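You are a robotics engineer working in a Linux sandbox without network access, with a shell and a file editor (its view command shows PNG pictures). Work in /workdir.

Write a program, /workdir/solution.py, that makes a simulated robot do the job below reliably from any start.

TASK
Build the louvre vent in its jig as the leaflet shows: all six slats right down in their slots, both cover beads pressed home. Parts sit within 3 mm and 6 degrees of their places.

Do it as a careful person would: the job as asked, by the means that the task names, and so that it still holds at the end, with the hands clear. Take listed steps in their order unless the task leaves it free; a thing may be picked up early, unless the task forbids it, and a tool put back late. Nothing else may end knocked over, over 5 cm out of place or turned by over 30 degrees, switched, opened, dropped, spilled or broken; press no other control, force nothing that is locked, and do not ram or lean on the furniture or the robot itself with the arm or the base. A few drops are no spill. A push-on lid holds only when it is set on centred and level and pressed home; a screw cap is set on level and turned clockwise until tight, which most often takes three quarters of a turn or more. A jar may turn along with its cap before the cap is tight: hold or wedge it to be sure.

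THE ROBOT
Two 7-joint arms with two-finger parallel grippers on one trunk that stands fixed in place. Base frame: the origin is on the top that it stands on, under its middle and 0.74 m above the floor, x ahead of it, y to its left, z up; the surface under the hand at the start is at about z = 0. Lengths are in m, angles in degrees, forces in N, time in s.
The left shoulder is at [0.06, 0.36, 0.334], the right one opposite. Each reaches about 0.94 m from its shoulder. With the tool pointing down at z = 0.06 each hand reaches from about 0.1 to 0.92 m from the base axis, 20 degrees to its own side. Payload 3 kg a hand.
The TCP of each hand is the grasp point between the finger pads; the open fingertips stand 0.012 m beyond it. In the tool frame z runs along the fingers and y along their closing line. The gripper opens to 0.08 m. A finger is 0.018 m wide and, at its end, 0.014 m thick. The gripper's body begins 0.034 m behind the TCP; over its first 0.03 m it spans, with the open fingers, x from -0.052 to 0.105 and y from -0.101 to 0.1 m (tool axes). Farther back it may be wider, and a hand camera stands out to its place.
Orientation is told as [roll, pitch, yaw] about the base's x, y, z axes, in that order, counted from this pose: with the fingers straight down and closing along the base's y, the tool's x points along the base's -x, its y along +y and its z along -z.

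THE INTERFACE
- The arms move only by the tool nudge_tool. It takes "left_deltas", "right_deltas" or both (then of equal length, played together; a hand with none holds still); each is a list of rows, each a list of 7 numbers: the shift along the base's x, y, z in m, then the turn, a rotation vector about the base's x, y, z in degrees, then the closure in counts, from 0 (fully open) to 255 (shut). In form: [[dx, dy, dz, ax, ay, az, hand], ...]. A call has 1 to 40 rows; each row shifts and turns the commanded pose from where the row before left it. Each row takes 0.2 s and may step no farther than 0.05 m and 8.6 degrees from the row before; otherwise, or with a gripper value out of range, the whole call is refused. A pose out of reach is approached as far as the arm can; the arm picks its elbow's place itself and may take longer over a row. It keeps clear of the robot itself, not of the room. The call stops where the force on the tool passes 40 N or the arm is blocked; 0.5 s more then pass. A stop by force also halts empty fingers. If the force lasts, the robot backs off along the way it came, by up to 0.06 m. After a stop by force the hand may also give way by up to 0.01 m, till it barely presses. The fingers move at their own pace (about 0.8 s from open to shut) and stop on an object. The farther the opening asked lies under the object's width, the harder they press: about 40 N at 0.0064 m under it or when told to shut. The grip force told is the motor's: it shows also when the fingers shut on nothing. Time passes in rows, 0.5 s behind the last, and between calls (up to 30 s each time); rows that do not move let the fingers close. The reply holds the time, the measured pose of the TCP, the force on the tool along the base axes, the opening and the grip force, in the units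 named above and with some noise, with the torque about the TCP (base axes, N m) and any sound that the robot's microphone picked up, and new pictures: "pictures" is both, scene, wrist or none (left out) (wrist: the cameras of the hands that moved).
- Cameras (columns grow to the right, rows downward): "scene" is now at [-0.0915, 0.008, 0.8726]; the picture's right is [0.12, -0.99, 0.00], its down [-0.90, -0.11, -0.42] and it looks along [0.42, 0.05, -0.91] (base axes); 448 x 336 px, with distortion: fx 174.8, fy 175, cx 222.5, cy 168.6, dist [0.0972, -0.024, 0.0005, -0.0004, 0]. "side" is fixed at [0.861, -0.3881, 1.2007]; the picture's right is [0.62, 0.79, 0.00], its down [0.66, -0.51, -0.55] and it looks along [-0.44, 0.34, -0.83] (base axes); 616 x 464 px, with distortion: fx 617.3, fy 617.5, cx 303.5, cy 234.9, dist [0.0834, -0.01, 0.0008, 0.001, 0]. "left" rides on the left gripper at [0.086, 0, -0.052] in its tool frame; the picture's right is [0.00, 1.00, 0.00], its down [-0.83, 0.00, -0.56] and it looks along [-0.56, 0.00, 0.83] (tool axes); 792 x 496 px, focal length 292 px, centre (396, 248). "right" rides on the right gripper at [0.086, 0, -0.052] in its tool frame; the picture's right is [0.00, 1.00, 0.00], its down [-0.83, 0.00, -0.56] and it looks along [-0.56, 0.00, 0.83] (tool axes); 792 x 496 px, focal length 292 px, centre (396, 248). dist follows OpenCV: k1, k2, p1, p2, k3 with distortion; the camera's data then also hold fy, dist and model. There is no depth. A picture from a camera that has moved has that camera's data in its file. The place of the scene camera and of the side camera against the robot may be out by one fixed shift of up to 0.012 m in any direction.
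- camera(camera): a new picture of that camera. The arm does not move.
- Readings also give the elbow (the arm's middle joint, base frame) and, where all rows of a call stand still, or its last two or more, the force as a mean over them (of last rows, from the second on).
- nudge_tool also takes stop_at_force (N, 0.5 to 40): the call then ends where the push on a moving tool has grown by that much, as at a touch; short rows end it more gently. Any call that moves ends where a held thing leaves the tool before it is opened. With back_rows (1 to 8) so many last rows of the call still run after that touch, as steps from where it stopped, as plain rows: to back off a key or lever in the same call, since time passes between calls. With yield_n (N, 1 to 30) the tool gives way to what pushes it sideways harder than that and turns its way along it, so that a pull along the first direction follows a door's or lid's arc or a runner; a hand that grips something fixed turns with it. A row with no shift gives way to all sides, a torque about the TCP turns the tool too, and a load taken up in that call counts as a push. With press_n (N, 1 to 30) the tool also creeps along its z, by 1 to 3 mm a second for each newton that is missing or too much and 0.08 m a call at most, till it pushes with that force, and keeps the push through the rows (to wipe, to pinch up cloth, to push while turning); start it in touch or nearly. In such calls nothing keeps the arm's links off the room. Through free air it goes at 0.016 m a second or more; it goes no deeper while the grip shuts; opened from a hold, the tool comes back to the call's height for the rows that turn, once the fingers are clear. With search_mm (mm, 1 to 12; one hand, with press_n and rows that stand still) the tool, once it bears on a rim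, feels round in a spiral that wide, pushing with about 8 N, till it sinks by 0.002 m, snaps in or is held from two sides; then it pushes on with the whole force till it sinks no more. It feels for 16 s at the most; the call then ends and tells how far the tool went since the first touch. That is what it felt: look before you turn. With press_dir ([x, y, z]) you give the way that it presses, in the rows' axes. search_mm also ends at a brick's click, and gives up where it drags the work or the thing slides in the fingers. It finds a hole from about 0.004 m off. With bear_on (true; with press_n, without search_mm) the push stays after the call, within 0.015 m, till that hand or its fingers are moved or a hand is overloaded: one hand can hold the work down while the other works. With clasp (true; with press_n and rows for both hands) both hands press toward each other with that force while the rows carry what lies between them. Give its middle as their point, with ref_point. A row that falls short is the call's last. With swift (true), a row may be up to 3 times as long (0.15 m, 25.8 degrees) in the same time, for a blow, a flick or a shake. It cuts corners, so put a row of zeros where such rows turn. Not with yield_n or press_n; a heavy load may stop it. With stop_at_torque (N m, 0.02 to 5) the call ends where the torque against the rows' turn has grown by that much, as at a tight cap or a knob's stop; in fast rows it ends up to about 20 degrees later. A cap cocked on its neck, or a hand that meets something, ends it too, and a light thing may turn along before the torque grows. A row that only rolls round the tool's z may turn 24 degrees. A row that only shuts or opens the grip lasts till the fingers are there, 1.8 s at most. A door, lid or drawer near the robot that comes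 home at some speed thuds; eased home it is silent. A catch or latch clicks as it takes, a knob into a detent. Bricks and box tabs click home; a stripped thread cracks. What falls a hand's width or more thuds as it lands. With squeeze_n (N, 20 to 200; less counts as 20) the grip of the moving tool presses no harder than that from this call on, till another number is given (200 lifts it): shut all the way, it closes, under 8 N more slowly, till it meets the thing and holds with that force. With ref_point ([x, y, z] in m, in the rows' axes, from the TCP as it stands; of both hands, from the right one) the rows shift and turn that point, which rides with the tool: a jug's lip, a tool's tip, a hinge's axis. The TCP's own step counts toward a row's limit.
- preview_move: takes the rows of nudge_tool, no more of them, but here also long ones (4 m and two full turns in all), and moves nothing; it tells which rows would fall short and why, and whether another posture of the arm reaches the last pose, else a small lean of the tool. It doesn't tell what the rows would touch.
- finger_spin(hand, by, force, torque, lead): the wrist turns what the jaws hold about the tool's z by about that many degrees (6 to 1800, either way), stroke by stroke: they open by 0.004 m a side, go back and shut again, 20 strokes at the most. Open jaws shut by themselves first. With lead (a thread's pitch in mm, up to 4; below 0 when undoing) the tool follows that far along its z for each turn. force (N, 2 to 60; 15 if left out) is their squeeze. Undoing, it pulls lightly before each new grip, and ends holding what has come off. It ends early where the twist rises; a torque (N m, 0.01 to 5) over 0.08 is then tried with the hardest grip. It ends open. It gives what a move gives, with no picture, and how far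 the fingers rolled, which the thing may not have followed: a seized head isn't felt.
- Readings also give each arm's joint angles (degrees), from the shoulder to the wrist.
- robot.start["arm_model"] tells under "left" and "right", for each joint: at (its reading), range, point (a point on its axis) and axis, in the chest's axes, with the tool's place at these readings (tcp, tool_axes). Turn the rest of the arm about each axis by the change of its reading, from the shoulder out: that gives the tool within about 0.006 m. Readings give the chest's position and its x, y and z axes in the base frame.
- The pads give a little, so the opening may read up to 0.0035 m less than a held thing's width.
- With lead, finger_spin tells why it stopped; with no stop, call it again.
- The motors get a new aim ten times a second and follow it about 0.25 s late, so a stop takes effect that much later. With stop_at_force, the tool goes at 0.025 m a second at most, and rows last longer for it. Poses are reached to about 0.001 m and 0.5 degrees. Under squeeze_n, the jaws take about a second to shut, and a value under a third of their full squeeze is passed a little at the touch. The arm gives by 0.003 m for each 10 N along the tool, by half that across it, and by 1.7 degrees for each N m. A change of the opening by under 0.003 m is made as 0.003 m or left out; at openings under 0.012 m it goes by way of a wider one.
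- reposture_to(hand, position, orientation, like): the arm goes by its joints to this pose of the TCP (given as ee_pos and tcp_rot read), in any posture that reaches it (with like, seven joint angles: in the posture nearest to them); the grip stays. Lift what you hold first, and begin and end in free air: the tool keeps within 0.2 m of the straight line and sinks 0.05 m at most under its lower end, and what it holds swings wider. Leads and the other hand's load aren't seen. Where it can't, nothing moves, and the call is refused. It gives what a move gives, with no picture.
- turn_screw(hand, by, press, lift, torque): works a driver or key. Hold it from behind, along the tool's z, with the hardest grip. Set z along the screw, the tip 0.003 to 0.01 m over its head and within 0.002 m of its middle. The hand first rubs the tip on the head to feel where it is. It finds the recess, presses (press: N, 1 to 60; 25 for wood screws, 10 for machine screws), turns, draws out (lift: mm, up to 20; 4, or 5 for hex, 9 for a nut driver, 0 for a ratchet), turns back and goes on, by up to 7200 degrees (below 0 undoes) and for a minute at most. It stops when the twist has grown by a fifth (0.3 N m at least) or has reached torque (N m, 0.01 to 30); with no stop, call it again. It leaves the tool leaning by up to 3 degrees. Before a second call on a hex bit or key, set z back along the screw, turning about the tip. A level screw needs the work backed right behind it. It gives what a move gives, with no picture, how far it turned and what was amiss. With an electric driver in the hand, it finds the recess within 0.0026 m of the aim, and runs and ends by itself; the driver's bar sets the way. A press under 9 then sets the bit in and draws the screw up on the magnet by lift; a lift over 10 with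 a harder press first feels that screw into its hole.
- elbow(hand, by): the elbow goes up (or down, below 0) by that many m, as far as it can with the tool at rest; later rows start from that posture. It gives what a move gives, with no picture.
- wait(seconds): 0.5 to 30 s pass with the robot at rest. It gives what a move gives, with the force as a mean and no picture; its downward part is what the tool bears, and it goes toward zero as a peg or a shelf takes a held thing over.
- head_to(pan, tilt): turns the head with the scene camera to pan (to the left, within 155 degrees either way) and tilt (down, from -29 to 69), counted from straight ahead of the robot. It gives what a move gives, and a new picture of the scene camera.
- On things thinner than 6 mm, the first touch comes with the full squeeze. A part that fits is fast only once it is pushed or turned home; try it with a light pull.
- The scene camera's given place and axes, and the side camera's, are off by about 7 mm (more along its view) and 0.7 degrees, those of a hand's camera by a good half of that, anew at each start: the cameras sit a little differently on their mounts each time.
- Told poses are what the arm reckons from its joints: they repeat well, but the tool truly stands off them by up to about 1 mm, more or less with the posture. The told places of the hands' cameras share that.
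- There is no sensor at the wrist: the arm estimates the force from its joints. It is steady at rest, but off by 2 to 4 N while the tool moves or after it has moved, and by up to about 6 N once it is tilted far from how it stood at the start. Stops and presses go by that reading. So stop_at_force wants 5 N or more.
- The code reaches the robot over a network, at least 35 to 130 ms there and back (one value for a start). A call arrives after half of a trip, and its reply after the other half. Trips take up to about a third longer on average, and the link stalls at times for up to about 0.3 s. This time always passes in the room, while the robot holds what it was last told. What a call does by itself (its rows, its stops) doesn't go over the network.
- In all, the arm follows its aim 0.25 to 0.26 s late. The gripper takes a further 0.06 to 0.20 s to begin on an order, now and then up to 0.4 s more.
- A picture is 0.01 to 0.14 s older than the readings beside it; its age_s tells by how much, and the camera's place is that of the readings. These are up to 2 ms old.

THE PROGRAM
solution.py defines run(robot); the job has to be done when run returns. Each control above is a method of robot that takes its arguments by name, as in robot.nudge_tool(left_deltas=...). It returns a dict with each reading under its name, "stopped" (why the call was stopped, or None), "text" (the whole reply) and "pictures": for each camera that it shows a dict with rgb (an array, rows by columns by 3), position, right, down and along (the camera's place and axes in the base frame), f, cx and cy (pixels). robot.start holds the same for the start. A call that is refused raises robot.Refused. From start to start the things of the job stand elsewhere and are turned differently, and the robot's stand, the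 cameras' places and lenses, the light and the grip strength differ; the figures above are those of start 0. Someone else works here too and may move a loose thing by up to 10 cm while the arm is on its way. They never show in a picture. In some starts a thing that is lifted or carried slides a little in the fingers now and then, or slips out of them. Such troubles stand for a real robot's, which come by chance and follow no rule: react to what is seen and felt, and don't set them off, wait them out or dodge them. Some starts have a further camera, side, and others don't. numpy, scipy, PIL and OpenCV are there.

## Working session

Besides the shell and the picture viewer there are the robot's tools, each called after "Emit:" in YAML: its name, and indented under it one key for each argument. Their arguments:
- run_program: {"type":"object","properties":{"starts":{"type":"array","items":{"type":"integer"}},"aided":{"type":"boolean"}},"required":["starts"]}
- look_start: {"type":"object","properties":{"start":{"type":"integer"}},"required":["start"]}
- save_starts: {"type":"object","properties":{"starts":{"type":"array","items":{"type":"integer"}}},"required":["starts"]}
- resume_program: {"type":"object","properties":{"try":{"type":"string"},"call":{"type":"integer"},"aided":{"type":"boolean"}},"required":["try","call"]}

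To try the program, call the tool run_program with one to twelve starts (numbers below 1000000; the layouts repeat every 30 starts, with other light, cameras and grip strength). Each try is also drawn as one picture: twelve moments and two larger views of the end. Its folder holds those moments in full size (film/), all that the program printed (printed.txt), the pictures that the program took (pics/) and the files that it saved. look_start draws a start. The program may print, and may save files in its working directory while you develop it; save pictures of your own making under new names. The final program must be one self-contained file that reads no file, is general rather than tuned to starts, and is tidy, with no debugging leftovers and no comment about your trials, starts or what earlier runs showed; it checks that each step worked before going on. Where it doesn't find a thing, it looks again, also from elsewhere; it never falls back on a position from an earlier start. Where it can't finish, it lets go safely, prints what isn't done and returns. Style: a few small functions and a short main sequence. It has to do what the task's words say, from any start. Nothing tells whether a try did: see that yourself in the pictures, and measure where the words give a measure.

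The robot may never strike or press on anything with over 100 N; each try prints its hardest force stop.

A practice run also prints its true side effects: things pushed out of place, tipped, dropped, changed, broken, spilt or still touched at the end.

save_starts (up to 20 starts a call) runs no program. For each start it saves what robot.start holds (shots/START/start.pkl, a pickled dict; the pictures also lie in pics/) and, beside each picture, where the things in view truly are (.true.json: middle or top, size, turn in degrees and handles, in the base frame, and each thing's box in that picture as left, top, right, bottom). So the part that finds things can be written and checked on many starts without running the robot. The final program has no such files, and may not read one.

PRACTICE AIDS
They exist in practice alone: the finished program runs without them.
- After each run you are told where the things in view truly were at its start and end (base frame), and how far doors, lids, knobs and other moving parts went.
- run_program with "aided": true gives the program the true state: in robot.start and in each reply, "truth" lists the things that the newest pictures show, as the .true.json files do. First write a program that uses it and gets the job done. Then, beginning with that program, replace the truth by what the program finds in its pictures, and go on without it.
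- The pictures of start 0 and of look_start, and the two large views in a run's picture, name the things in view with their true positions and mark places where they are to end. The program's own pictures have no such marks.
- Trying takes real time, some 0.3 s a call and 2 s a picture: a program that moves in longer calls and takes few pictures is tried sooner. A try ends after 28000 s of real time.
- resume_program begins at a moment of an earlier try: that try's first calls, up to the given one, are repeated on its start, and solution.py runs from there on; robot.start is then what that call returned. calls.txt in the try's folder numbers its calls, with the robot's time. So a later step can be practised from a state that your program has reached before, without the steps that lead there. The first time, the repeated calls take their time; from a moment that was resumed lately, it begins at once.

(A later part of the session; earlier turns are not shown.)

View /workdir/dev/t.png

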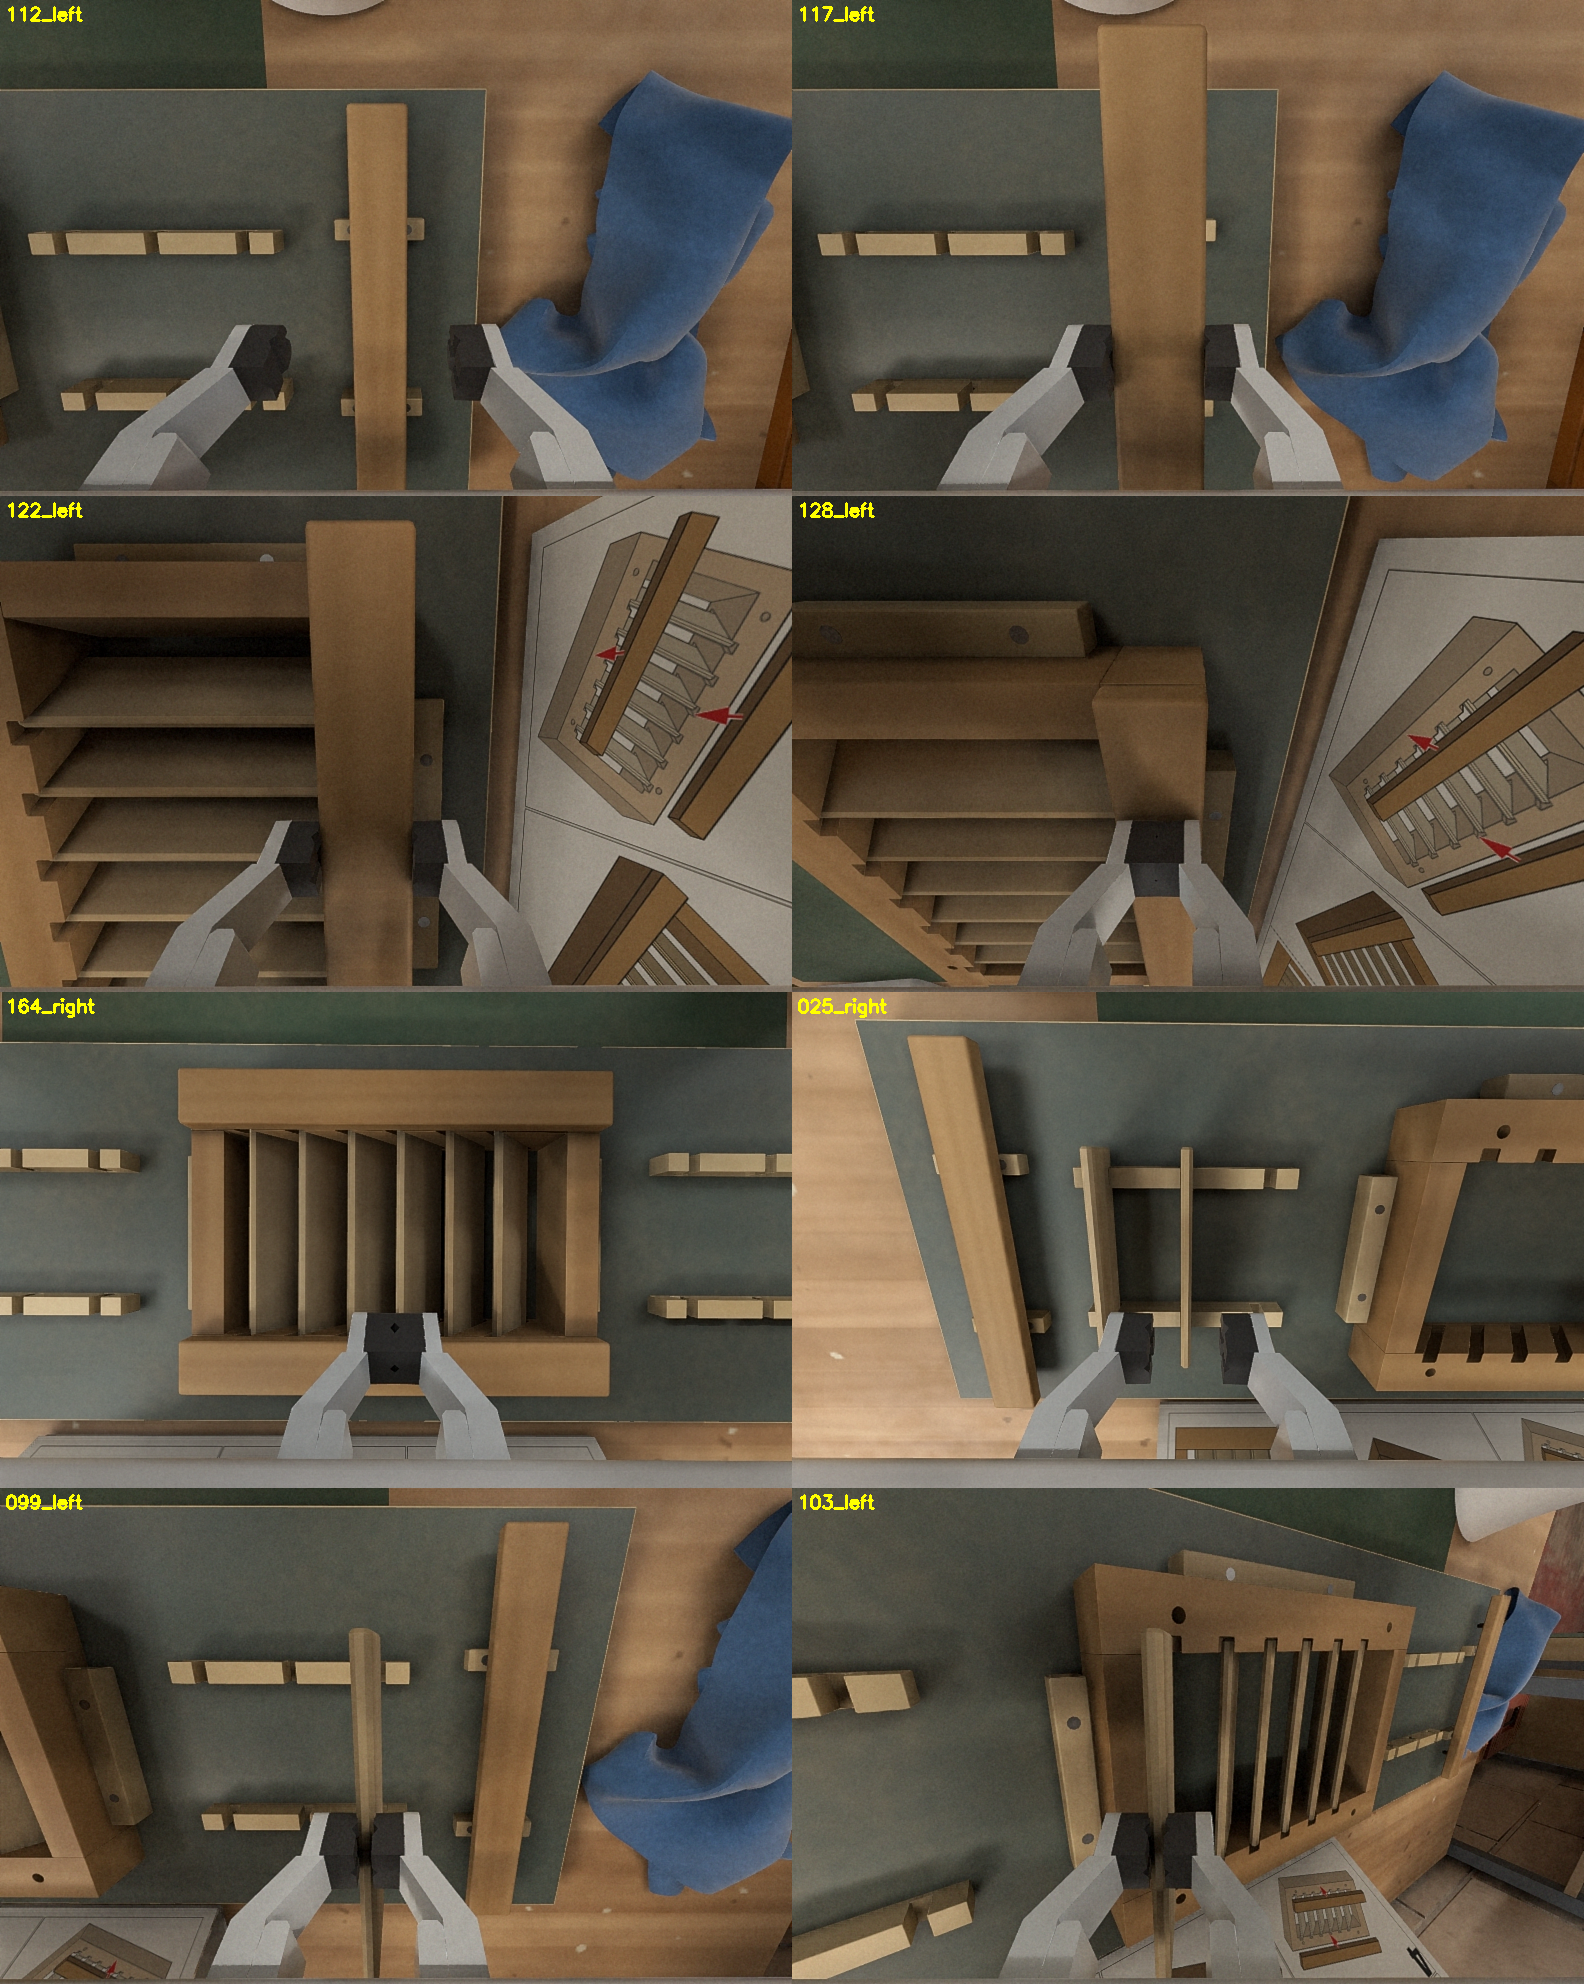

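Emit:
run_program:
  starts: [2,3,7,13,14,28]
  aided: true

```text
start 2: the program ran to its end; ended at 243 s after 136 calls; force stops 0; side effects: none; picture: runs/009_start2/film.png
truly, at the start (base frame, m): louvre slat middle [0.31, 0.215, 0.043], turned -90.0 degrees; louvre slat middle [0.31, 0.265, 0.043], turned -90.0 degrees; louvre slat middle [0.31, 0.315, 0.043], turned -90.0 degrees; louvre slat middle [0.31, -0.175, 0.043], turned -90.0 degrees; louvre slat middle [0.31, -0.225, 0.043], turned -90.0 degrees; louvre slat middle [0.31, -0.275, 0.043], turned -90.0 degrees; cover bead middle [0.31, -0.35, 0.033], turned 0.0 degrees; cover bead middle [0.31, 0.39, 0.033], turned 0.0 degrees; louvre vent leaflet middle [0.576, -0.082, 0.133], turned -90.0 degrees; louvre frame middle [0.31, 0.02, 0.038], turned -90.0 degrees; louvre vent kit board middle [0.31, 0.02, 0.018], turned -90.0 degrees
truly, at the end (base frame, m): louvre slat middle [0.309, 0.006, 0.039], turned -90.0 degrees; louvre slat middle [0.31, -0.023, 0.039], turned -90.0 degrees; louvre slat middle [0.31, -0.052, 0.039], turned -90.0 degrees; louvre slat middle [0.31, 0.093, 0.039], turned -90.0 degrees; louvre slat middle [0.31, 0.064, 0.039], turned -90.0 degrees; louvre slat middle [0.31, 0.035, 0.039], turned -90.0 degrees; cover bead middle [0.236, 0.02, 0.058], turned 90.0 degrees; cover bead middle [0.384, 0.019, 0.057], turned -90.0 degrees; blue buffing cloth middle [0.301, 0.555, 0.018], its own corners [[0.192, 0.526, 0.001], [0.3, 0.552, 0.001], [0.421, 0.622, 0.001], [0.324, 0.491, 0.001]], 26% lying open; louvre vent leaflet middle [0.576, -0.082, 0.133], turned -90.0 degrees
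, -0.2, -0.7] op 0.0295 33.3 [ 28  21  37 138 -29  53  -1]   
   TRUE [0.236, 0.02, 0.059] 90.0 1 [0.048, 0.07] ('in hand', array([24.1, -0.3, -3.3]))
r  t 216.2 [ 0.2358 -0.0004  0.0722] err [0.1 0.  0. ] [-0.  -0.  -0.5] F [0.0, 1.0, -0.7] op 0.0482 0.1 [ 28  21  37 138 -28  53  -1]   
r off t 217.4 [ 0.2359 -0.0004  0.1122] err [ 0.1  0.4 -0.4] [0. 0. 0.] F [-1.1, 1.7, -1.3] op 0.0482 0.1 [ 26  15  40 139 -22  56  -6]   
   TRUE [0.236, 0.02, 0.058] 90.0 0 [0.048, 0.068] 
r  t 219.2 [0.236 0.09  0.096] err [-0.7 -0.4  1.1] [-0.1 -0.1  0.1] F [0.6, 0.9, 0.9] op 0.0 25.9 [ 26  20  39 140 -27  28  -2]   
r press t 225.3 [0.236 0.09  0.066] err [-0.4  1.1 14.4] [-0.1 -0.1  0.1] F [-0.8, 1.5, 1.5] op 0.0 25.9 [ 29  22  36 139 -30  26   0] stopped in row 28 (right hand): the force on the tool changed by as much as was asked; the commanded pose now lies on the row's line, as far along as the tool got  
   TRUE [0.236, 0.02, 0.058] 90.0 0 [0.048, 0.068] 
   TRUE [0.384, 0.019, 0.057] -90.0 0 [0.047, 0.067] 
r  t 226.3 [0.236 0.09  0.096] err [-0.3 -1.5 -1.4] [-0.1 -0.1  0.1] F [0.2, 0.6, 0.6] op 0.0 25.7 [ 27  20  38 140 -28  27  -2]   
r  t 228.0 [ 0.236 -0.05   0.096] err [0.3 0.3 1. ] [-0.1 -0.1  0.1] F [-0.5, 1.5, -1.1] op 0.0 26.0 [ 10   0  50 164  -1  16 -29]   
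r press t 232.7 [ 0.236 -0.05   0.066] err [ 0.3  0.4 14.4] [0.  0.  0.1] F [-0.7, -0.8, 7.9] op 0.0 25.5 [ 12   6  44 163 -18  14 -17] stopped in row 21 (right hand): the force on the tool changed by as much as was asked; the commanded pose now lies on the row's line, as far along as the tool got  
   TRUE [0.236, 0.02, 0.058] 90.0 0 [0.048, 0.068] 
   TRUE [0.384, 0.019, 0.057] -90.0 0 [0.047, 0.067] 
r  t 233.4 [ 0.236 -0.05   0.096] err [ 0.   0.5 -1.1] [ 0.   0.1 -0.4] F [-0.3, 0.8, -0.8] op 0.0 25.5 [  8   1  51 164  -2  16 -28]   
r  t 234.5 [ 0.236  -0.0495  0.1749] err [-0.4 -0.6  0.3] [ 0.1 -0.1  0.1] F [-1.3, 2.1, -0.5] op 0.0 25.9 [ 22 -21  43 163  25  36 -47]   
r  t 237.6 [0.34 0.02 0.2 ] err [ 0.4 -1.   0. ] [0.1 0.  0.2] F [-1.7, 0.3, 0.6] op 0.0 25.8 [  2   6  47 134  11  54  43]   
r  t 239.1 [0.3522 0.02   0.1288] err [-0.   0.3  0.5] [-0.2 -0.1 -0.3] F [0.5, -0.2, 1.6] op 0.0 25.7 [  2  27  44 124   6  60  43]   
r  t 240.2 [0.36   0.0203 0.2   ] err [-0.3  0.5  0.7] [ 0.1 -0.   0.4] F [-0.2, 1.7, 1.5] op 0.0 25.4 [ -2  19  47 121  11  70  41]   
r  t 243.2 [ 0.42 -0.42  0.3 ] err [-0.7 -0.9  0.2] [ 0.5 -0.1 -0.1] F [0.3, 0.1, -0.7] op 0.0 25.7 [-28 -21  19 142   4  75 -13]

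start 3: the program ran to its end; ended at 247 s after 136 calls; force stops 0; side effects: none; picture: runs/009_start3/film.png
truly, at the start (base frame, m): louvre slat middle [0.36, 0.265, 0.043], turned -90.0 degrees; louvre slat middle [0.36, 0.315, 0.043], turned -90.0 degrees; louvre slat middle [0.36, 0.365, 0.043], turned -90.0 degrees; louvre slat middle [0.36, -0.125, 0.043], turned -90.0 degrees; louvre slat middle [0.36, -0.175, 0.043], turned -90.0 degrees; louvre slat middle [0.36, -0.225, 0.043], turned -90.0 degrees; cover bead middle [0.36, -0.3, 0.033], turned 0.0 degrees; cover bead middle [0.36, 0.44, 0.033], turned 0.0 degrees; louvre vent leaflet middle [0.643, 0.039, 0.133], turned -91.0 degrees; louvre frame middle [0.36, 0.07, 0.038], turned -90.0 degrees; louvre vent kit board middle [0.36, 0.07, 0.018], turned -90.0 degrees; blue buffing cloth middle [0.351, 0.605, 0.018], its own corners [[0.242, 0.576, 0.001], [0.35, 0.602, 0.001], [0.471, 0.672, 0.001], [0.374, 0.541, 0.001]], 26% lying open
truly, at the end (base frame, m): louvre slat middle [0.361, 0.057, 0.039], turned -90.0 degrees; louvre slat middle [0.36, 0.028, 0.039], turned -90.0 degrees; louvre slat middle [0.36, -0.001, 0.039], turned -90.0 degrees; louvre slat middle [0.361, 0.144, 0.039], turned -90.0 degrees; louvre slat middle [0.36, 0.115, 0.039], turned -90.0 degrees; louvre slat middle [0.36, 0.086, 0.039], turned -90.0 degrees; cover bead middle [0.286, 0.07, 0.057], turned 90.0 degrees; cover bead middle [0.434, 0.07, 0.057], turned -90.0 degrees; blue buffing cloth middle [0.351, 0.605, 0.018], its own corners [[0.242, 0.576, 0.001], [0.35, 0.602, 0.001], [0.471, 0.672, 0.001], [0.374, 0.541, 0.001]], 26% lying open; louvre frame middle [0.36, 0.07, 0.038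], turned -90.0 degrees
[-1.0, -0.2, 0.3] op 0.0293 44.8 [ 24  32  40 124 -35  61   0]   
   TRUE [0.286, 0.07, 0.061] 90.0 0 [0.05, 0.071] ('in hand', array([22.8,  0. , -2.4]))
r  t 219.1 [0.286  0.0504 0.0729] err [ 0.3 -0.2 -0.9] [0. 0. 0.] F [-0.4, -1.6, 0.6] op 0.0482 0.1 [ 24  32  40 124 -35  61   0]   
r off t 220.2 [0.2863 0.0502 0.112 ] err [-0.6 -0.4  0.1] [-0.  -0.1  0. ] F [0.8, -0.9, -0.9] op 0.0482 0.1 [ 22  26  43 125 -31  64  -3]   
   TRUE [0.286, 0.07, 0.058] 90.0 0 [0.048, 0.068] 
r  t 222.0 [0.286 0.14  0.096] err [-0.4  0.2  0.5] [-0.1  0.   0. ] F [-0.4, -2.5, -0.9] op 0.0 34.7 [ 22  31  42 126 -36  36   0]   
r press t 228.0 [0.286 0.14  0.066] err [ 0.2  1.4 14.5] [-0.3  0.   0. ] F [-0.1, -1.9, 2.8] op 0.0 35.4 [ 24  33  40 125 -38  35   1] stopped in row 27 (right hand): the force on the tool changed by as much as was asked; the commanded pose now lies on the row's line, as far along as the tool got  
   TRUE [0.286, 0.071, 0.058] 90.0 0 [0.048, 0.068] 
   TRUE [0.434, 0.07, 0.057] -90.0 0 [0.047, 0.067] 
r  t 228.8 [0.286 0.14  0.096] err [-0.6 -1.3 -1.6] [ 0.3 -0.1 -0. ] F [-0.1, 0.7, -0.4] op 0.0 34.6 [ 22  31  42 126 -36  35   0]   
r  t 230.5 [0.286 0.    0.096] err [ 0.5 -0.1  0.2] [0.1 0.2 0.1] F [0.0, -0.2, -1.0] op 0.0 34.4 [  3  14  50 150 -27  23 -13]   
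r press t 236.1 [0.286 0.    0.066] err [ 0.6 -0.1 13.4] [0.1 0.1 0.1] F [0.5, -0.9, 0.9] op 0.0 34.5 [  7  17  44 149 -34  22  -8] stopped in row 25 (right hand): the force on the tool changed by as much as was asked; the commanded pose now lies on the row's line, as far along as the tool got  
   TRUE [0.286, 0.07, 0.057] 90.0 0 [0.047, 0.067] 
   TRUE [0.434, 0.07, 0.057] -90.0 0 [0.047, 0.067] 
r  t 236.9 [0.286 0.    0.096] err [ 0.2 -0.4 -0.1] [0.1 0.1 0.1] F [-0.2, -1.1, -1.3] op 0.0 34.7 [  3  14  50 150 -28  23 -13]   
r  t 237.9 [ 0.2862 -0.0004  0.1759] err [-0.7  0.6 -0.3] [ 0.  -0.3 -0. ] F [0.3, -0.5, -1.3] op 0.0 34.8 [ -1 -10  60 151  15  35 -43]   
r  t 241.1 [0.39 0.07 0.2 ] err [ 0.  -0.2  0.1] [-0.1  0.2 -0.1] F [0.1, -1.1, -1.0] op 0.0 34.5 [  4  21  48 119  -2  58  52]   
r  t 242.6 [0.4022 0.07   0.1288] err [ 0.3  0.3 -0.3] [ 0.1 -0.2  0. ] F [-0.3, -1.5, 0.4] op 0.0 34.9 [  5  39  44 108  -2  66  48]   
r  t 243.8 [0.36   0.0703 0.2   ] err [-0.8 -0.7  0.1] [ 0.  -0.1 -0. ] F [-0.1, -1.0, -2.5] op 0.0 35.0 [ -1  28  52 115   4  69  50]   
r  t 247.1 [ 0.42 -0.42  0.3 ] err [ 0.6 -0.1 -0.1] [0.2 0.4 0. ] F [-0.3, 0.7, -0.2] op 0.0 34.9 [-36 -21  27 141   6  75 -15]

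start 7: the program ran to its end; ended at 246 s after 136 calls; force stops 0; side effects: none; picture: runs/009_start7/film.png
truly, at the start (base frame, m): louvre slat middle [0.31, 0.315, 0.043], turned -90.0 degrees; louvre slat middle [0.31, 0.365, 0.043], turned -90.0 degrees; louvre slat middle [0.31, 0.415, 0.043], turned -90.0 degrees; louvre slat middle [0.31, -0.075, 0.043], turned -90.0 degrees; louvre slat middle [0.31, -0.125, 0.043], turned -90.0 degrees; louvre slat middle [0.31, -0.175, 0.043], turned -90.0 degrees; cover bead middle [0.31, -0.25, 0.033], turned 0.0 degrees; cover bead middle [0.31, 0.49, 0.033], turned 0.0 degrees; louvre vent leaflet middle [0.596, 0.053, 0.133], turned -90.0 degrees
truly, at the end (base frame, m): louvre slat middle [0.31, 0.106, 0.039], turned -90.0 degrees; louvre slat middle [0.31, 0.077, 0.039], turned -90.0 degrees; louvre slat middle [0.31, 0.048, 0.039], turned -90.0 degrees; louvre slat middle [0.31, 0.193, 0.039], turned -90.0 degrees; louvre slat middle [0.31, 0.164, 0.039], turned -90.0 degrees; louvre slat middle [0.31, 0.135, 0.039], turned -90.0 degrees; cover bead middle [0.3, -0.251, 0.033], turned 1.0 degrees; cover bead middle [0.384, 0.119, 0.057], turned -90.0 degrees; blue buffing cloth middle [0.301, 0.655, 0.018], its own corners [[0.192, 0.626, 0.001], [0.3, 0.652, 0.001], [0.421, 0.722, 0.001], [0.324, 0.591, 0.001]], 26% lying open; louvre frame middle [0.31, 0.12, 0.038], turned -90.0 degrees; louvre vent kit board middle [0.31, 0.12, 0.018], turned -90.0 degrees
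0  41]   
r  t 208.9 [0.236  0.1    0.1187] err [1.1 0.6 1.1] [-0.   0.   0.3] F [-0.2, -2.9, 0.7] op 0.0 24.2 [ 30  30  43 119 -29  68   2]   
r  t 209.9 [0.236  0.1    0.0847] err [-1.  -0.6 -0.6] [-0.   0.  -0.4] F [1.6, -0.6, 1.3] op 0.0 24.1 [ 32  34  40 119 -32  64   4]   
r pre t 210.8 [0.236  0.1    0.0847] err [-0.2  0.6  0.1] [-0.   0.   0.1] F [-0.1, -1.1, 0.1] op 0.0 24.6 [ 32  34  40 118 -32  65   4]   
r in t 214.2 [0.236  0.1    0.0717] err [0.2 0.  0.3] [-0.   0.   0.1] F [-0.3, -0.4, 2.1] op 0.0 23.9 [ 33  35  40 118 -33  64   4]   
r  t 215.3 [0.2362 0.1    0.072 ] err [0.5 0.5 0.1] [0. 0. 0.] F [0.4, -0.3, 2.0] op 0.0486 0.1 [ 33  36  40 118 -33  64   4]   
r off t 216.6 [0.2367 0.1005 0.1121] err [-0.4  0.1 -0.3] [0. 0. 0.] F [-0.1, -0.5, -0.7] op 0.0486 0.0 [ 31  30  42 119 -29  67   2]   
r  t 218.4 [0.236 0.19  0.096] err [-0.2  0.2  1. ] [-0.1  0.2 -0. ] F [0.7, 0.5, 1.6] op 0.0 23.7 [ 30  35  42 119 -36  40   6]   
r press t 225.3 [0.236 0.19  0.066] err [ 0.2 -0.4  2.2] [-0.  -0.2  0. ] F [-1.8, -4.4, 13.0] op 0.0 24.0 [ 33  38  38 118 -40  37   9]   
   TRUE [0.3, -0.251, 0.033] 1.0 0 [0.023, 0.043] 
   TRUE [0.384, 0.119, 0.057] -90.0 0 [0.047, 0.067] 
r  t 226.1 [0.236 0.19  0.096] err [ 0.   0.8 -3.1] [-0.  -0.3  0. ] F [-0.8, 0.2, -1.4] op 0.0 24.2 [ 31  35  41 119 -37  39   7]   
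r  t 227.8 [0.236 0.05  0.096] err [-0.1 -0.7 -0.8] [-0.1  0.2 -0. ] F [-0.3, 1.8, -0.8] op 0.0 24.3 [ 14  17  48 146 -31  25  -1]   
r press t 234.4 [0.236 0.05  0.066] err [ 0.  -0.3  2.3] [0. 0. 0.] F [-1.9, -3.2, 10.2] op 0.0 24.4 [ 18  22  42 145 -40  23   5]   
   TRUE [0.3, -0.251, 0.033] 1.0 0 [0.023, 0.043] 
   TRUE [0.384, 0.119, 0.057] -90.0 0 [0.047, 0.067] 
r  t 235.1 [0.236 0.05  0.096] err [-0.5  0.1 -2.5] [0. 0. 0.] F [-0.4, 1.2, -1.1] op 0.0 24.1 [ 13  18  48 146 -33  26   0]   
r  t 236.1 [0.2355 0.0501 0.1735] err [ 0.1 -0.2 -0.6] [0.1 0.1 0. ] F [-1.2, 0.1, -0.6] op 0.0 24.1 [ -4  -4  72 147   8  34 -29]   
r  t 239.1 [0.34 0.12 0.2 ] err [ 0.3 -0.5  1.2] [-0.3  0.2 -0.3] F [-0.8, -0.5, -1.3] op 0.0 24.5 [ 10  23  48 117  -3  57  60]   
r  t 240.6 [0.3522 0.12   0.1288] err [ 0.3 -0.2  0. ] [ 0.  -0.2  0. ] F [0.4, 1.6, -0.7] op 0.0 24.0 [ 10  40  46 108  -1  63  54]   
r  t 241.6 [0.36   0.1198 0.2   ] err [-0.8 -0.1 -0.2] [ 0.  -0.2  0. ] F [-0.2, 0.4, -2.7] op 0.0 23.7 [  8  34  49 106   3  71  54]   
r  t 245.7 [ 0.42 -0.42  0.3 ] err [0.9 2.1 0.4] [0.  0.4 0. ] F [-0.7, 0.7, 0.1] op 0.0 24.2 [-35 -21  25 141   5  75 -14]

start 13: the program ran to its end; ended at 139 s after 82 calls; force stops 0; side effects: none; picture: runs/009_start13/film.png
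truly, at the start (base frame, m): louvre slat middle [0.36, 0.115, 0.043], turned -90.0 degrees; louvre slat middle [0.36, 0.165, 0.043], turned -90.0 degrees; louvre slat middle [0.36, 0.215, 0.043], turned -90.0 degrees; louvre slat middle [0.36, -0.275, 0.043], turned -90.0 degrees; louvre slat middle [0.36, -0.325, 0.043], turned -90.0 degrees; louvre slat middle [0.36, -0.375, 0.043], turned -90.0 degrees; cover bead middle [0.36, -0.45, 0.033], turned 0.0 degrees; cover bead middle [0.36, 0.29, 0.033], turned 0.0 degrees; louvre vent leaflet middle [0.64, -0.111, 0.133], turned -91.0 degrees; louvre frame middle [0.36, -0.08, 0.038], turned -90.0 degrees; louvre vent kit board middle [0.36, -0.08, 0.018], turned -90.0 degrees
truly, at the end (base frame, m): louvre slat middle [0.36, -0.093, 0.039], turned -90.0 degrees; louvre slat middle [0.36, -0.122, 0.039], turned -90.0 degrees; louvre slat middle [0.36, 0.215, 0.043], turned -90.0 degrees; louvre slat middle [0.361, -0.006, 0.039], turned -90.0 degrees; louvre slat middle [0.36, -0.035, 0.039], turned -90.0 degrees; louvre slat middle [0.36, -0.064, 0.039], turned -90.0 degrees; cover bead middle [0.36, -0.45, 0.033], turned 0.0 degrees; cover bead middle [0.36, 0.29, 0.033], turned 0.0 degrees; louvre frame middle [0.36, -0.079, 0.038], turned -90.0 degrees; louvre vent kit board middle [0.36, -0.08, 0.018], turned -90.0 degrees; louvre vent leaflet middle [0.64, -0.111, 0.133], turned -91.0 degrees
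0.359, -0.156, 0.079] -90.0 31 [0.06, 0.098] ('in hand', array([  6. ,  -0.2, -22.5]))
l in t 124.3 [ 0.36   -0.1569  0.0873] err [ 0.5 -4.5  4.9] [ 0.2  0.  -0.2] F [0.1, 1.8, 0.6] op 0.0049 35.1 [ 17  81  75  74 -59 109  94] stopped in row 13 (left hand): the force on the tool changed by as much as was asked; the commanded pose now lies on the row's line, as far along as the tool got  
l  t 125.3 [ 0.3605 -0.1614  0.0922] err [-0.7 -1.  -0.1] [0. 0. 0.] F [-0.2, 1.0, 0.6] op 0.0201 0.0 [ 18  81  75  74 -59 109  94]   
l off t 126.2 [ 0.3598 -0.1779  0.1178] err [  0.1   8.4 -13.8] [0. 0. 0.] F [0.2, 0.1, -0.7] op 0.0201 0.0 [ 19  80  75  72 -58 110  94]   SHORT
   TRUE [0.36, -0.122, 0.039] -90.0 46 [0.023, 0.055] 
l  t 127.0 [ 0.3599 -0.1695  0.124 ] err [  0.1   0.  -20.1] [0. 0. 0.] F [0.2, 0.1, -0.7] op 0.0201 0.1 [ 19  80  75  72 -58 110  94]   SHORT
l  t 129.8 [0.36  0.215 0.13 ] err [  -1.8 -125.5   -7.7] [ 9.2 -0.1 -0.8] F [2.0, -1.3, 0.4] op 0.0232 0.0 [-46  79  87 136 -68  90  89] stopped in row 9 (left hand): the arm was blocked (forearm on something outside); the commanded pose is now the measured one  
l  t 131.4 [0.36  0.215 0.066] err [  -5.7 -137.    55.1] [ 9.2 -0.2 -1.1] F [1.0, 0.3, -0.1] op 0.0232 0.2 [-43  79  87 136 -68  89  90] stopped in row 2 (left hand): the arm was blocked (forearm on something outside); the commanded pose is now the measured one  
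l  t 132.9 [0.36  0.215 0.066] err [  -5.5 -128.9   50.4] [ 8.2 -0.4 -1.5] F [0.4, -0.8, 0.1] op 0.0232 0.1 [-45  79  86 137 -69  88  89] stopped in row 2 (left hand): the arm was blocked (forearm on something outside); the commanded pose is now the measured one  
l grip t 134.1 [0.3545 0.0861 0.1164] err [-0.2  0.   0. ] [0. 0. 0.] F [0.2, -0.8, 0.1] op 0.0 27.0 [-45  79  86 137 -69  88  89]   
l lifted t 135.7 [0.36  0.215 0.125] err [  -9.2 -140.8   -8.1] [-0.  -0.  -0.2] F [0.5, 0.1, -0.7] op 0.0 27.7 [-43  79  86 136 -68  88  90] stopped in row 2 (left hand): the arm was blocked (forearm on something outside); the commanded pose is now the measured one  
l  t 137.9 [ 0.36   -0.197   0.1288] err [-1.  35.2 -1.6] [-3.   0.1 -0.1] F [1.1, 0.5, 1.4] op 0.0 27.4 [ 14  77  77  78 -57 108  95]   SHORT
l  t 138.6 [ 0.36   -0.197   0.0988] err [-1.9 34.6 28.5] [-3.1  0.1 -0. ] F [1.0, 0.7, 1.2] op 0.0 26.8 [ 14  77  77  78 -57 107  95]   SHORT
l pre t 139.4 [ 0.36   -0.197   0.0988] err [-1.8 34.6 28.4] [-3.1  0.1 -0. ] F [1.0, 0.7, 1.2] op 0.0 27.2 [ 14  77  77  78 -57 107  95]   SHORT

start 14: the program ran to its end; ended at 248 s after 136 calls; force stops 1, the hardest at 40 N; side effects: none; picture: runs/009_start14/film.png
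truly, at the start (base frame, m): louvre slat middle [0.36, 0.315, 0.043], turned -90.0 degrees; louvre slat middle [0.36, 0.365, 0.043], turned -90.0 degrees; louvre slat middle [0.36, 0.415, 0.043], turned -90.0 degrees; louvre slat middle [0.36, -0.075, 0.043], turned -90.0 degrees; louvre slat middle [0.36, -0.125, 0.043], turned -90.0 degrees; louvre slat middle [0.36, -0.175, 0.043], turned -90.0 degrees; cover bead middle [0.36, -0.25, 0.033], turned 0.0 degrees; cover bead middle [0.36, 0.49, 0.033], turned 0.0 degrees; louvre vent leaflet middle [0.641, 0.068, 0.133], turned -93.0 degrees; louvre frame middle [0.36, 0.12, 0.038], turned -90.0 degrees; louvre vent kit board middle [0.36, 0.12, 0.018], turned -90.0 degrees
truly, at the end (base frame, m): louvre slat middle [0.36, 0.107, 0.039], turned -90.0 degrees; louvre slat middle [0.361, 0.078, 0.039], turned -90.0 degrees; louvre slat middle [0.36, 0.049, 0.039], turned -90.0 degrees; louvre slat middle [0.36, 0.194, 0.039], turned -90.0 degrees; louvre slat middle [0.36, 0.165, 0.039], turned -90.0 degrees; louvre slat middle [0.36, 0.136, 0.039], turned -90.0 degrees; cover bead middle [0.286, 0.12, 0.057], turned 90.0 degrees; cover bead middle [0.435, 0.119, 0.066], turned -90.0 degrees; blue buffing cloth middle [0.351, 0.655, 0.018], its own corners [[0.242, 0.626, 0.001], [0.35, 0.652, 0.001], [0.471, 0.722, 0.001], [0.374, 0.591, 0.001]], 26% lying open; louvre frame middle [0.36, 0.12, 0.038], turned -90.0 degrees; louvre vent kit board middle [0.36, 0.12, 0.018], turned -90.0 degrees
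.1  1.3] [0.2 0.1 0.2] F [-0.7, -1.7, 7.1] op 0.029 32.6 [ 30  37  38 114 -35  65   0]   
   TRUE [0.286, 0.12, 0.058] 90.0 0 [0.048, 0.068] ('in hand', array([24.5,  0.2, -5.2]))
r  t 220.2 [0.2863 0.0999 0.073 ] err [-0.1  0.   0. ] [0. 0. 0.] F [0.1, 0.6, 1.7] op 0.0482 0.1 [ 31  37  38 115 -35  65   0]   
r off t 221.4 [0.2862 0.0999 0.113 ] err [-0.4 -0.5 -2.5] [-0.4 -0.  -0.4] F [0.9, 1.4, -0.9] op 0.0482 0.0 [ 29  33  40 115 -31  68  -2]   
   TRUE [0.286, 0.12, 0.058] 90.0 0 [0.048, 0.068] 
r  t 223.3 [0.286 0.19  0.096] err [-0.4 -0.5  0.9] [0.1 0.  0.3] F [1.9, -0.5, 0.0] op 0.0 24.3 [ 28  36  40 116 -36  41   1]   
r press t 229.6 [0.286 0.19  0.066] err [ 0.1 -0.4 13.6] [ 0.   0.  -0.2] F [-0.6, 1.2, 0.4] op 0.0 24.6 [ 30  38  38 115 -37  39   2] stopped in row 28 (right hand): the force on the tool changed by as much as was asked; the commanded pose now lies on the row's line, as far along as the tool got  
   TRUE [0.286, 0.12, 0.057] 90.0 0 [0.047, 0.067] 
   TRUE [0.435, 0.119, 0.066] -90.0 0 [0.056, 0.076] 
r  t 230.4 [0.286 0.19  0.096] err [-0.4 -0.1 -0.9] [0.  0.  0.3] F [1.2, 0.4, -1.6] op 0.0 25.2 [ 28  36  40 116 -36  41   1]   
r  t 232.3 [0.286 0.05  0.096] err [-0.1  0.   0.1] [ 0.   0.3 -0.2] F [1.0, 1.5, 0.3] op 0.0 24.9 [ 12  20  45 142 -31  28  -7]   
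r press t 236.5 [0.286 0.05  0.066] err [ 0.3  0.4 13.5] [ 0.1 -0.1 -0.2] F [0.1, 1.4, 1.0] op 0.005 0.1 [ 15  22  41 141 -35  26  -3] stopped in row 19 (right hand): the force on the tool passed its limit at 40 N (the readings are from after the stop); the commanded pose is now the measured one  
   TRUE [0.286, 0.12, 0.057] 90.0 0 [0.047, 0.067] 
   TRUE [0.435, 0.119, 0.066] -90.0 0 [0.056, 0.076] 
r  t 237.4 [0.286 0.05  0.096] err [ 0.1  0.1 -0.4] [ 0.2 -0.1 -0.3] F [0.5, -0.1, -2.2] op 0.0 0.0 [ 12  20  45 142 -31  27  -6]   
r  t 238.4 [0.2861 0.0501 0.1756] err [-0.3 -0.6  0.6] [-0.   0.   0.1] F [1.2, 2.1, -1.2] op 0.0 0.0 [ -2   3  62 143  -4  35 -26]   
r  t 241.4 [0.39 0.12 0.2 ] err [ 0.3  1.1 -0.1] [-0.3  0.3 -0.1] F [-0.1, 0.9, -1.3] op 0.0 0.0 [ 16  26  40 110  -3  60  56]   
r  t 243.1 [0.4022 0.12   0.1288] err [-0.   0.2 -0.4] [ 0.4 -0.1  0.2] F [1.1, 1.6, -0.7] op 0.0 0.0 [14 43 39 99  0 68 50]   
r  t 244.3 [0.36   0.1202 0.2   ] err [-0.6 -1.   0.9] [ 0.  -0.2 -0. ] F [0.6, 1.3, -2.0] op 0.0 0.0 [ 11  32  44 106   6  71  51]   
r  t 247.9 [ 0.42 -0.42  0.3 ] err [-0.1  0.5  0.2] [-0.1  0.4  0. ] F [0.5, 2.6, -1.6] op 0.0 0.0 [-28 -20  19 142   3  75 -13]

start 28: the program ran to its end; ended at 252 s after 136 calls; force stops 1, the hardest at 59 N; side effects: none; picture: runs/009_start28/film.png
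truly, at the start (base frame, m): louvre slat middle [0.31, 0.115, 0.043], turned -90.0 degrees; louvre slat middle [0.31, 0.165, 0.043], turned -90.0 degrees; louvre slat middle [0.31, 0.215, 0.043], turned -90.0 degrees; louvre slat middle [0.31, -0.275, 0.043], turned -90.0 degrees; louvre slat middle [0.31, -0.325, 0.043], turned -90.0 degrees; louvre slat middle [0.31, -0.375, 0.043], turned -90.0 degrees; cover bead middle [0.31, -0.45, 0.033], turned 0.0 degrees; cover bead middle [0.31, 0.29, 0.033], turned 0.0 degrees; louvre vent leaflet middle [0.571, -0.043, 0.133], turned -93.0 degrees; louvre frame middle [0.31, -0.08, 0.038], turned -90.0 degrees; louvre vent kit board middle [0.31, -0.08, 0.018], turned -90.0 degrees
truly, at the end (base frame, m): louvre slat middle [0.311, 0.115, 0.043], turned -90.0 degrees; louvre slat middle [0.31, -0.122, 0.039], turned -90.0 degrees; louvre slat middle [0.31, -0.151, 0.039], turned -90.0 degrees; louvre slat middle [0.311, -0.006, 0.039], turned -90.0 degrees; louvre slat middle [0.311, -0.035, 0.039], turned -90.0 degrees; louvre slat middle [0.311, -0.064, 0.039], turned -90.0 degrees; cover bead middle [0.236, -0.08, 0.057], turned 90.0 degrees; cover bead middle [0.384, -0.08, 0.057], turned -90.0 degrees; blue buffing cloth middle [0.301, 0.455, 0.018], its own corners [[0.192, 0.426, 0.001], [0.3, 0.452, 0.001], [0.421, 0.522, 0.001], [0.324, 0.391, 0.001]], 26% lying open; louvre frame middle [0.31, -0.08, 0.038], turned -90.0 degrees
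 as far along as the tool got  
   TRUE [0.237, -0.079, 0.062] 90.0 2 [0.047, 0.078] ('in hand', array([23.5, -0.2, -4.6]))
r  t 225.3 [ 0.2369 -0.0983  0.0761] err [-0.2 -1.2  0.1] [0. 0. 0.] F [-2.1, -0.4, -0.2] op 0.0485 0.1 [ 25   8  33 156 -25  43  -9]   
r off t 226.5 [ 0.2367 -0.0995  0.1162] err [-1.   0.3  0. ] [0. 0. 0.] F [-2.3, 1.0, -1.8] op 0.0485 0.1 [ 25  -2  36 157 -14  48 -17]   
   TRUE [0.236, -0.08, 0.058] 90.0 0 [0.048, 0.068] 
r  t 228.3 [ 0.236 -0.01   0.096] err [ 0.5 -0.2  0.4] [ 0.1 -0.  -0.4] F [-2.2, -1.3, -1.4] op 0.0 24.6 [ 26   6  35 158 -10  18 -19]   
r press t 234.0 [ 0.236 -0.01   0.066] err [ 1.1  0.1 13.3] [ 0.1 -0.1  0.1] F [-2.9, -0.9, -0.3] op 0.0 25.5 [ 28  10  31 157 -18  16 -14] stopped in row 25 (right hand): the force on the tool changed by as much as was asked; the commanded pose now lies on the row's line, as far along as the tool got  
   TRUE [0.236, -0.08, 0.057] 90.0 0 [0.047, 0.067] 
   TRUE [0.384, -0.08, 0.057] -90.0 0 [0.047, 0.067] 
r  t 234.9 [ 0.236 -0.01   0.096] err [-0.4 -0.3 -0.6] [ 0.1 -0.1  0.2] F [-0.6, 1.2, -1.8] op 0.0 24.8 [ 25   6  36 158 -11  18 -19]   
r  t 237.0 [ 0.236 -0.15   0.096] err [-0.1  0.2  0.6] [-0.2  0.  -0.3] F [-2.1, 0.6, -1.5] op 0.0 24.6 [ -3 -21  72 174  58  24 -77]   
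r press t 241.5 [ 0.236 -0.15   0.066] err [ 0.4  0.8 13.2] [-0.1 -0.1 -0.2] F [-2.6, 1.6, -2.1] op 0.0 0.1 [-12 -12  80 174  53  14 -75] stopped in row 20 (right hand): the force on the tool passed its limit at 59 N (the readings are from after the stop); the commanded pose is now the measured one  
   TRUE [0.236, -0.08, 0.057] 90.0 0 [0.047, 0.067] 
   TRUE [0.384, -0.08, 0.057] -90.0 0 [0.047, 0.067] 
r  t 242.4 [ 0.236 -0.15   0.096] err [-0.5 -0.8 -0.4] [-0.1  0.  -0.3] F [-1.5, 0.4, -1.2] op 0.0 0.1 [ -3 -20  72 174  57  23 -77]   
r  t 243.5 [ 0.2355 -0.1508  0.1756] err [0.4 1.  1. ] [ 0.1 -0.1  0. ] F [-1.5, 1.2, -1.5] op 0.0 0.1 [  6 -52  60 173  56  56 -77]   
r  t 246.5 [ 0.34 -0.08  0.2 ] err [ 0.7 -0.9  0.2] [-0.  -0.1 -0.1] F [-1.6, -0.8, -1.9] op 0.0 0.1 [-42 -43  80 142  52  76   2]   
r  t 248.1 [ 0.3522 -0.08    0.1288] err [-0.2  0.4  0.2] [ 0.2  0.1 -0.1] F [-1.1, 0.4, -1.2] op 0.0 0.0 [-72 -39 106 132  52  83  -2]   
r  t 249.1 [ 0.36   -0.0796  0.2   ] err [-0.6  0.1 -0.4] [ 0.1 -0.2 -0.1] F [-1.1, 0.6, -2.9] op 0.0 0.0 [-65 -34  95 130  45  89   2]   
r  t 251.8 [ 0.42 -0.42  0.3 ] err [ 0.8 -0.3 -0.7] [0.3 0.3 0.2] F [-1.9, 1.2, -2.8] op 0.0 0.0 [-69 -35  55 141  22  79 -31]
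```

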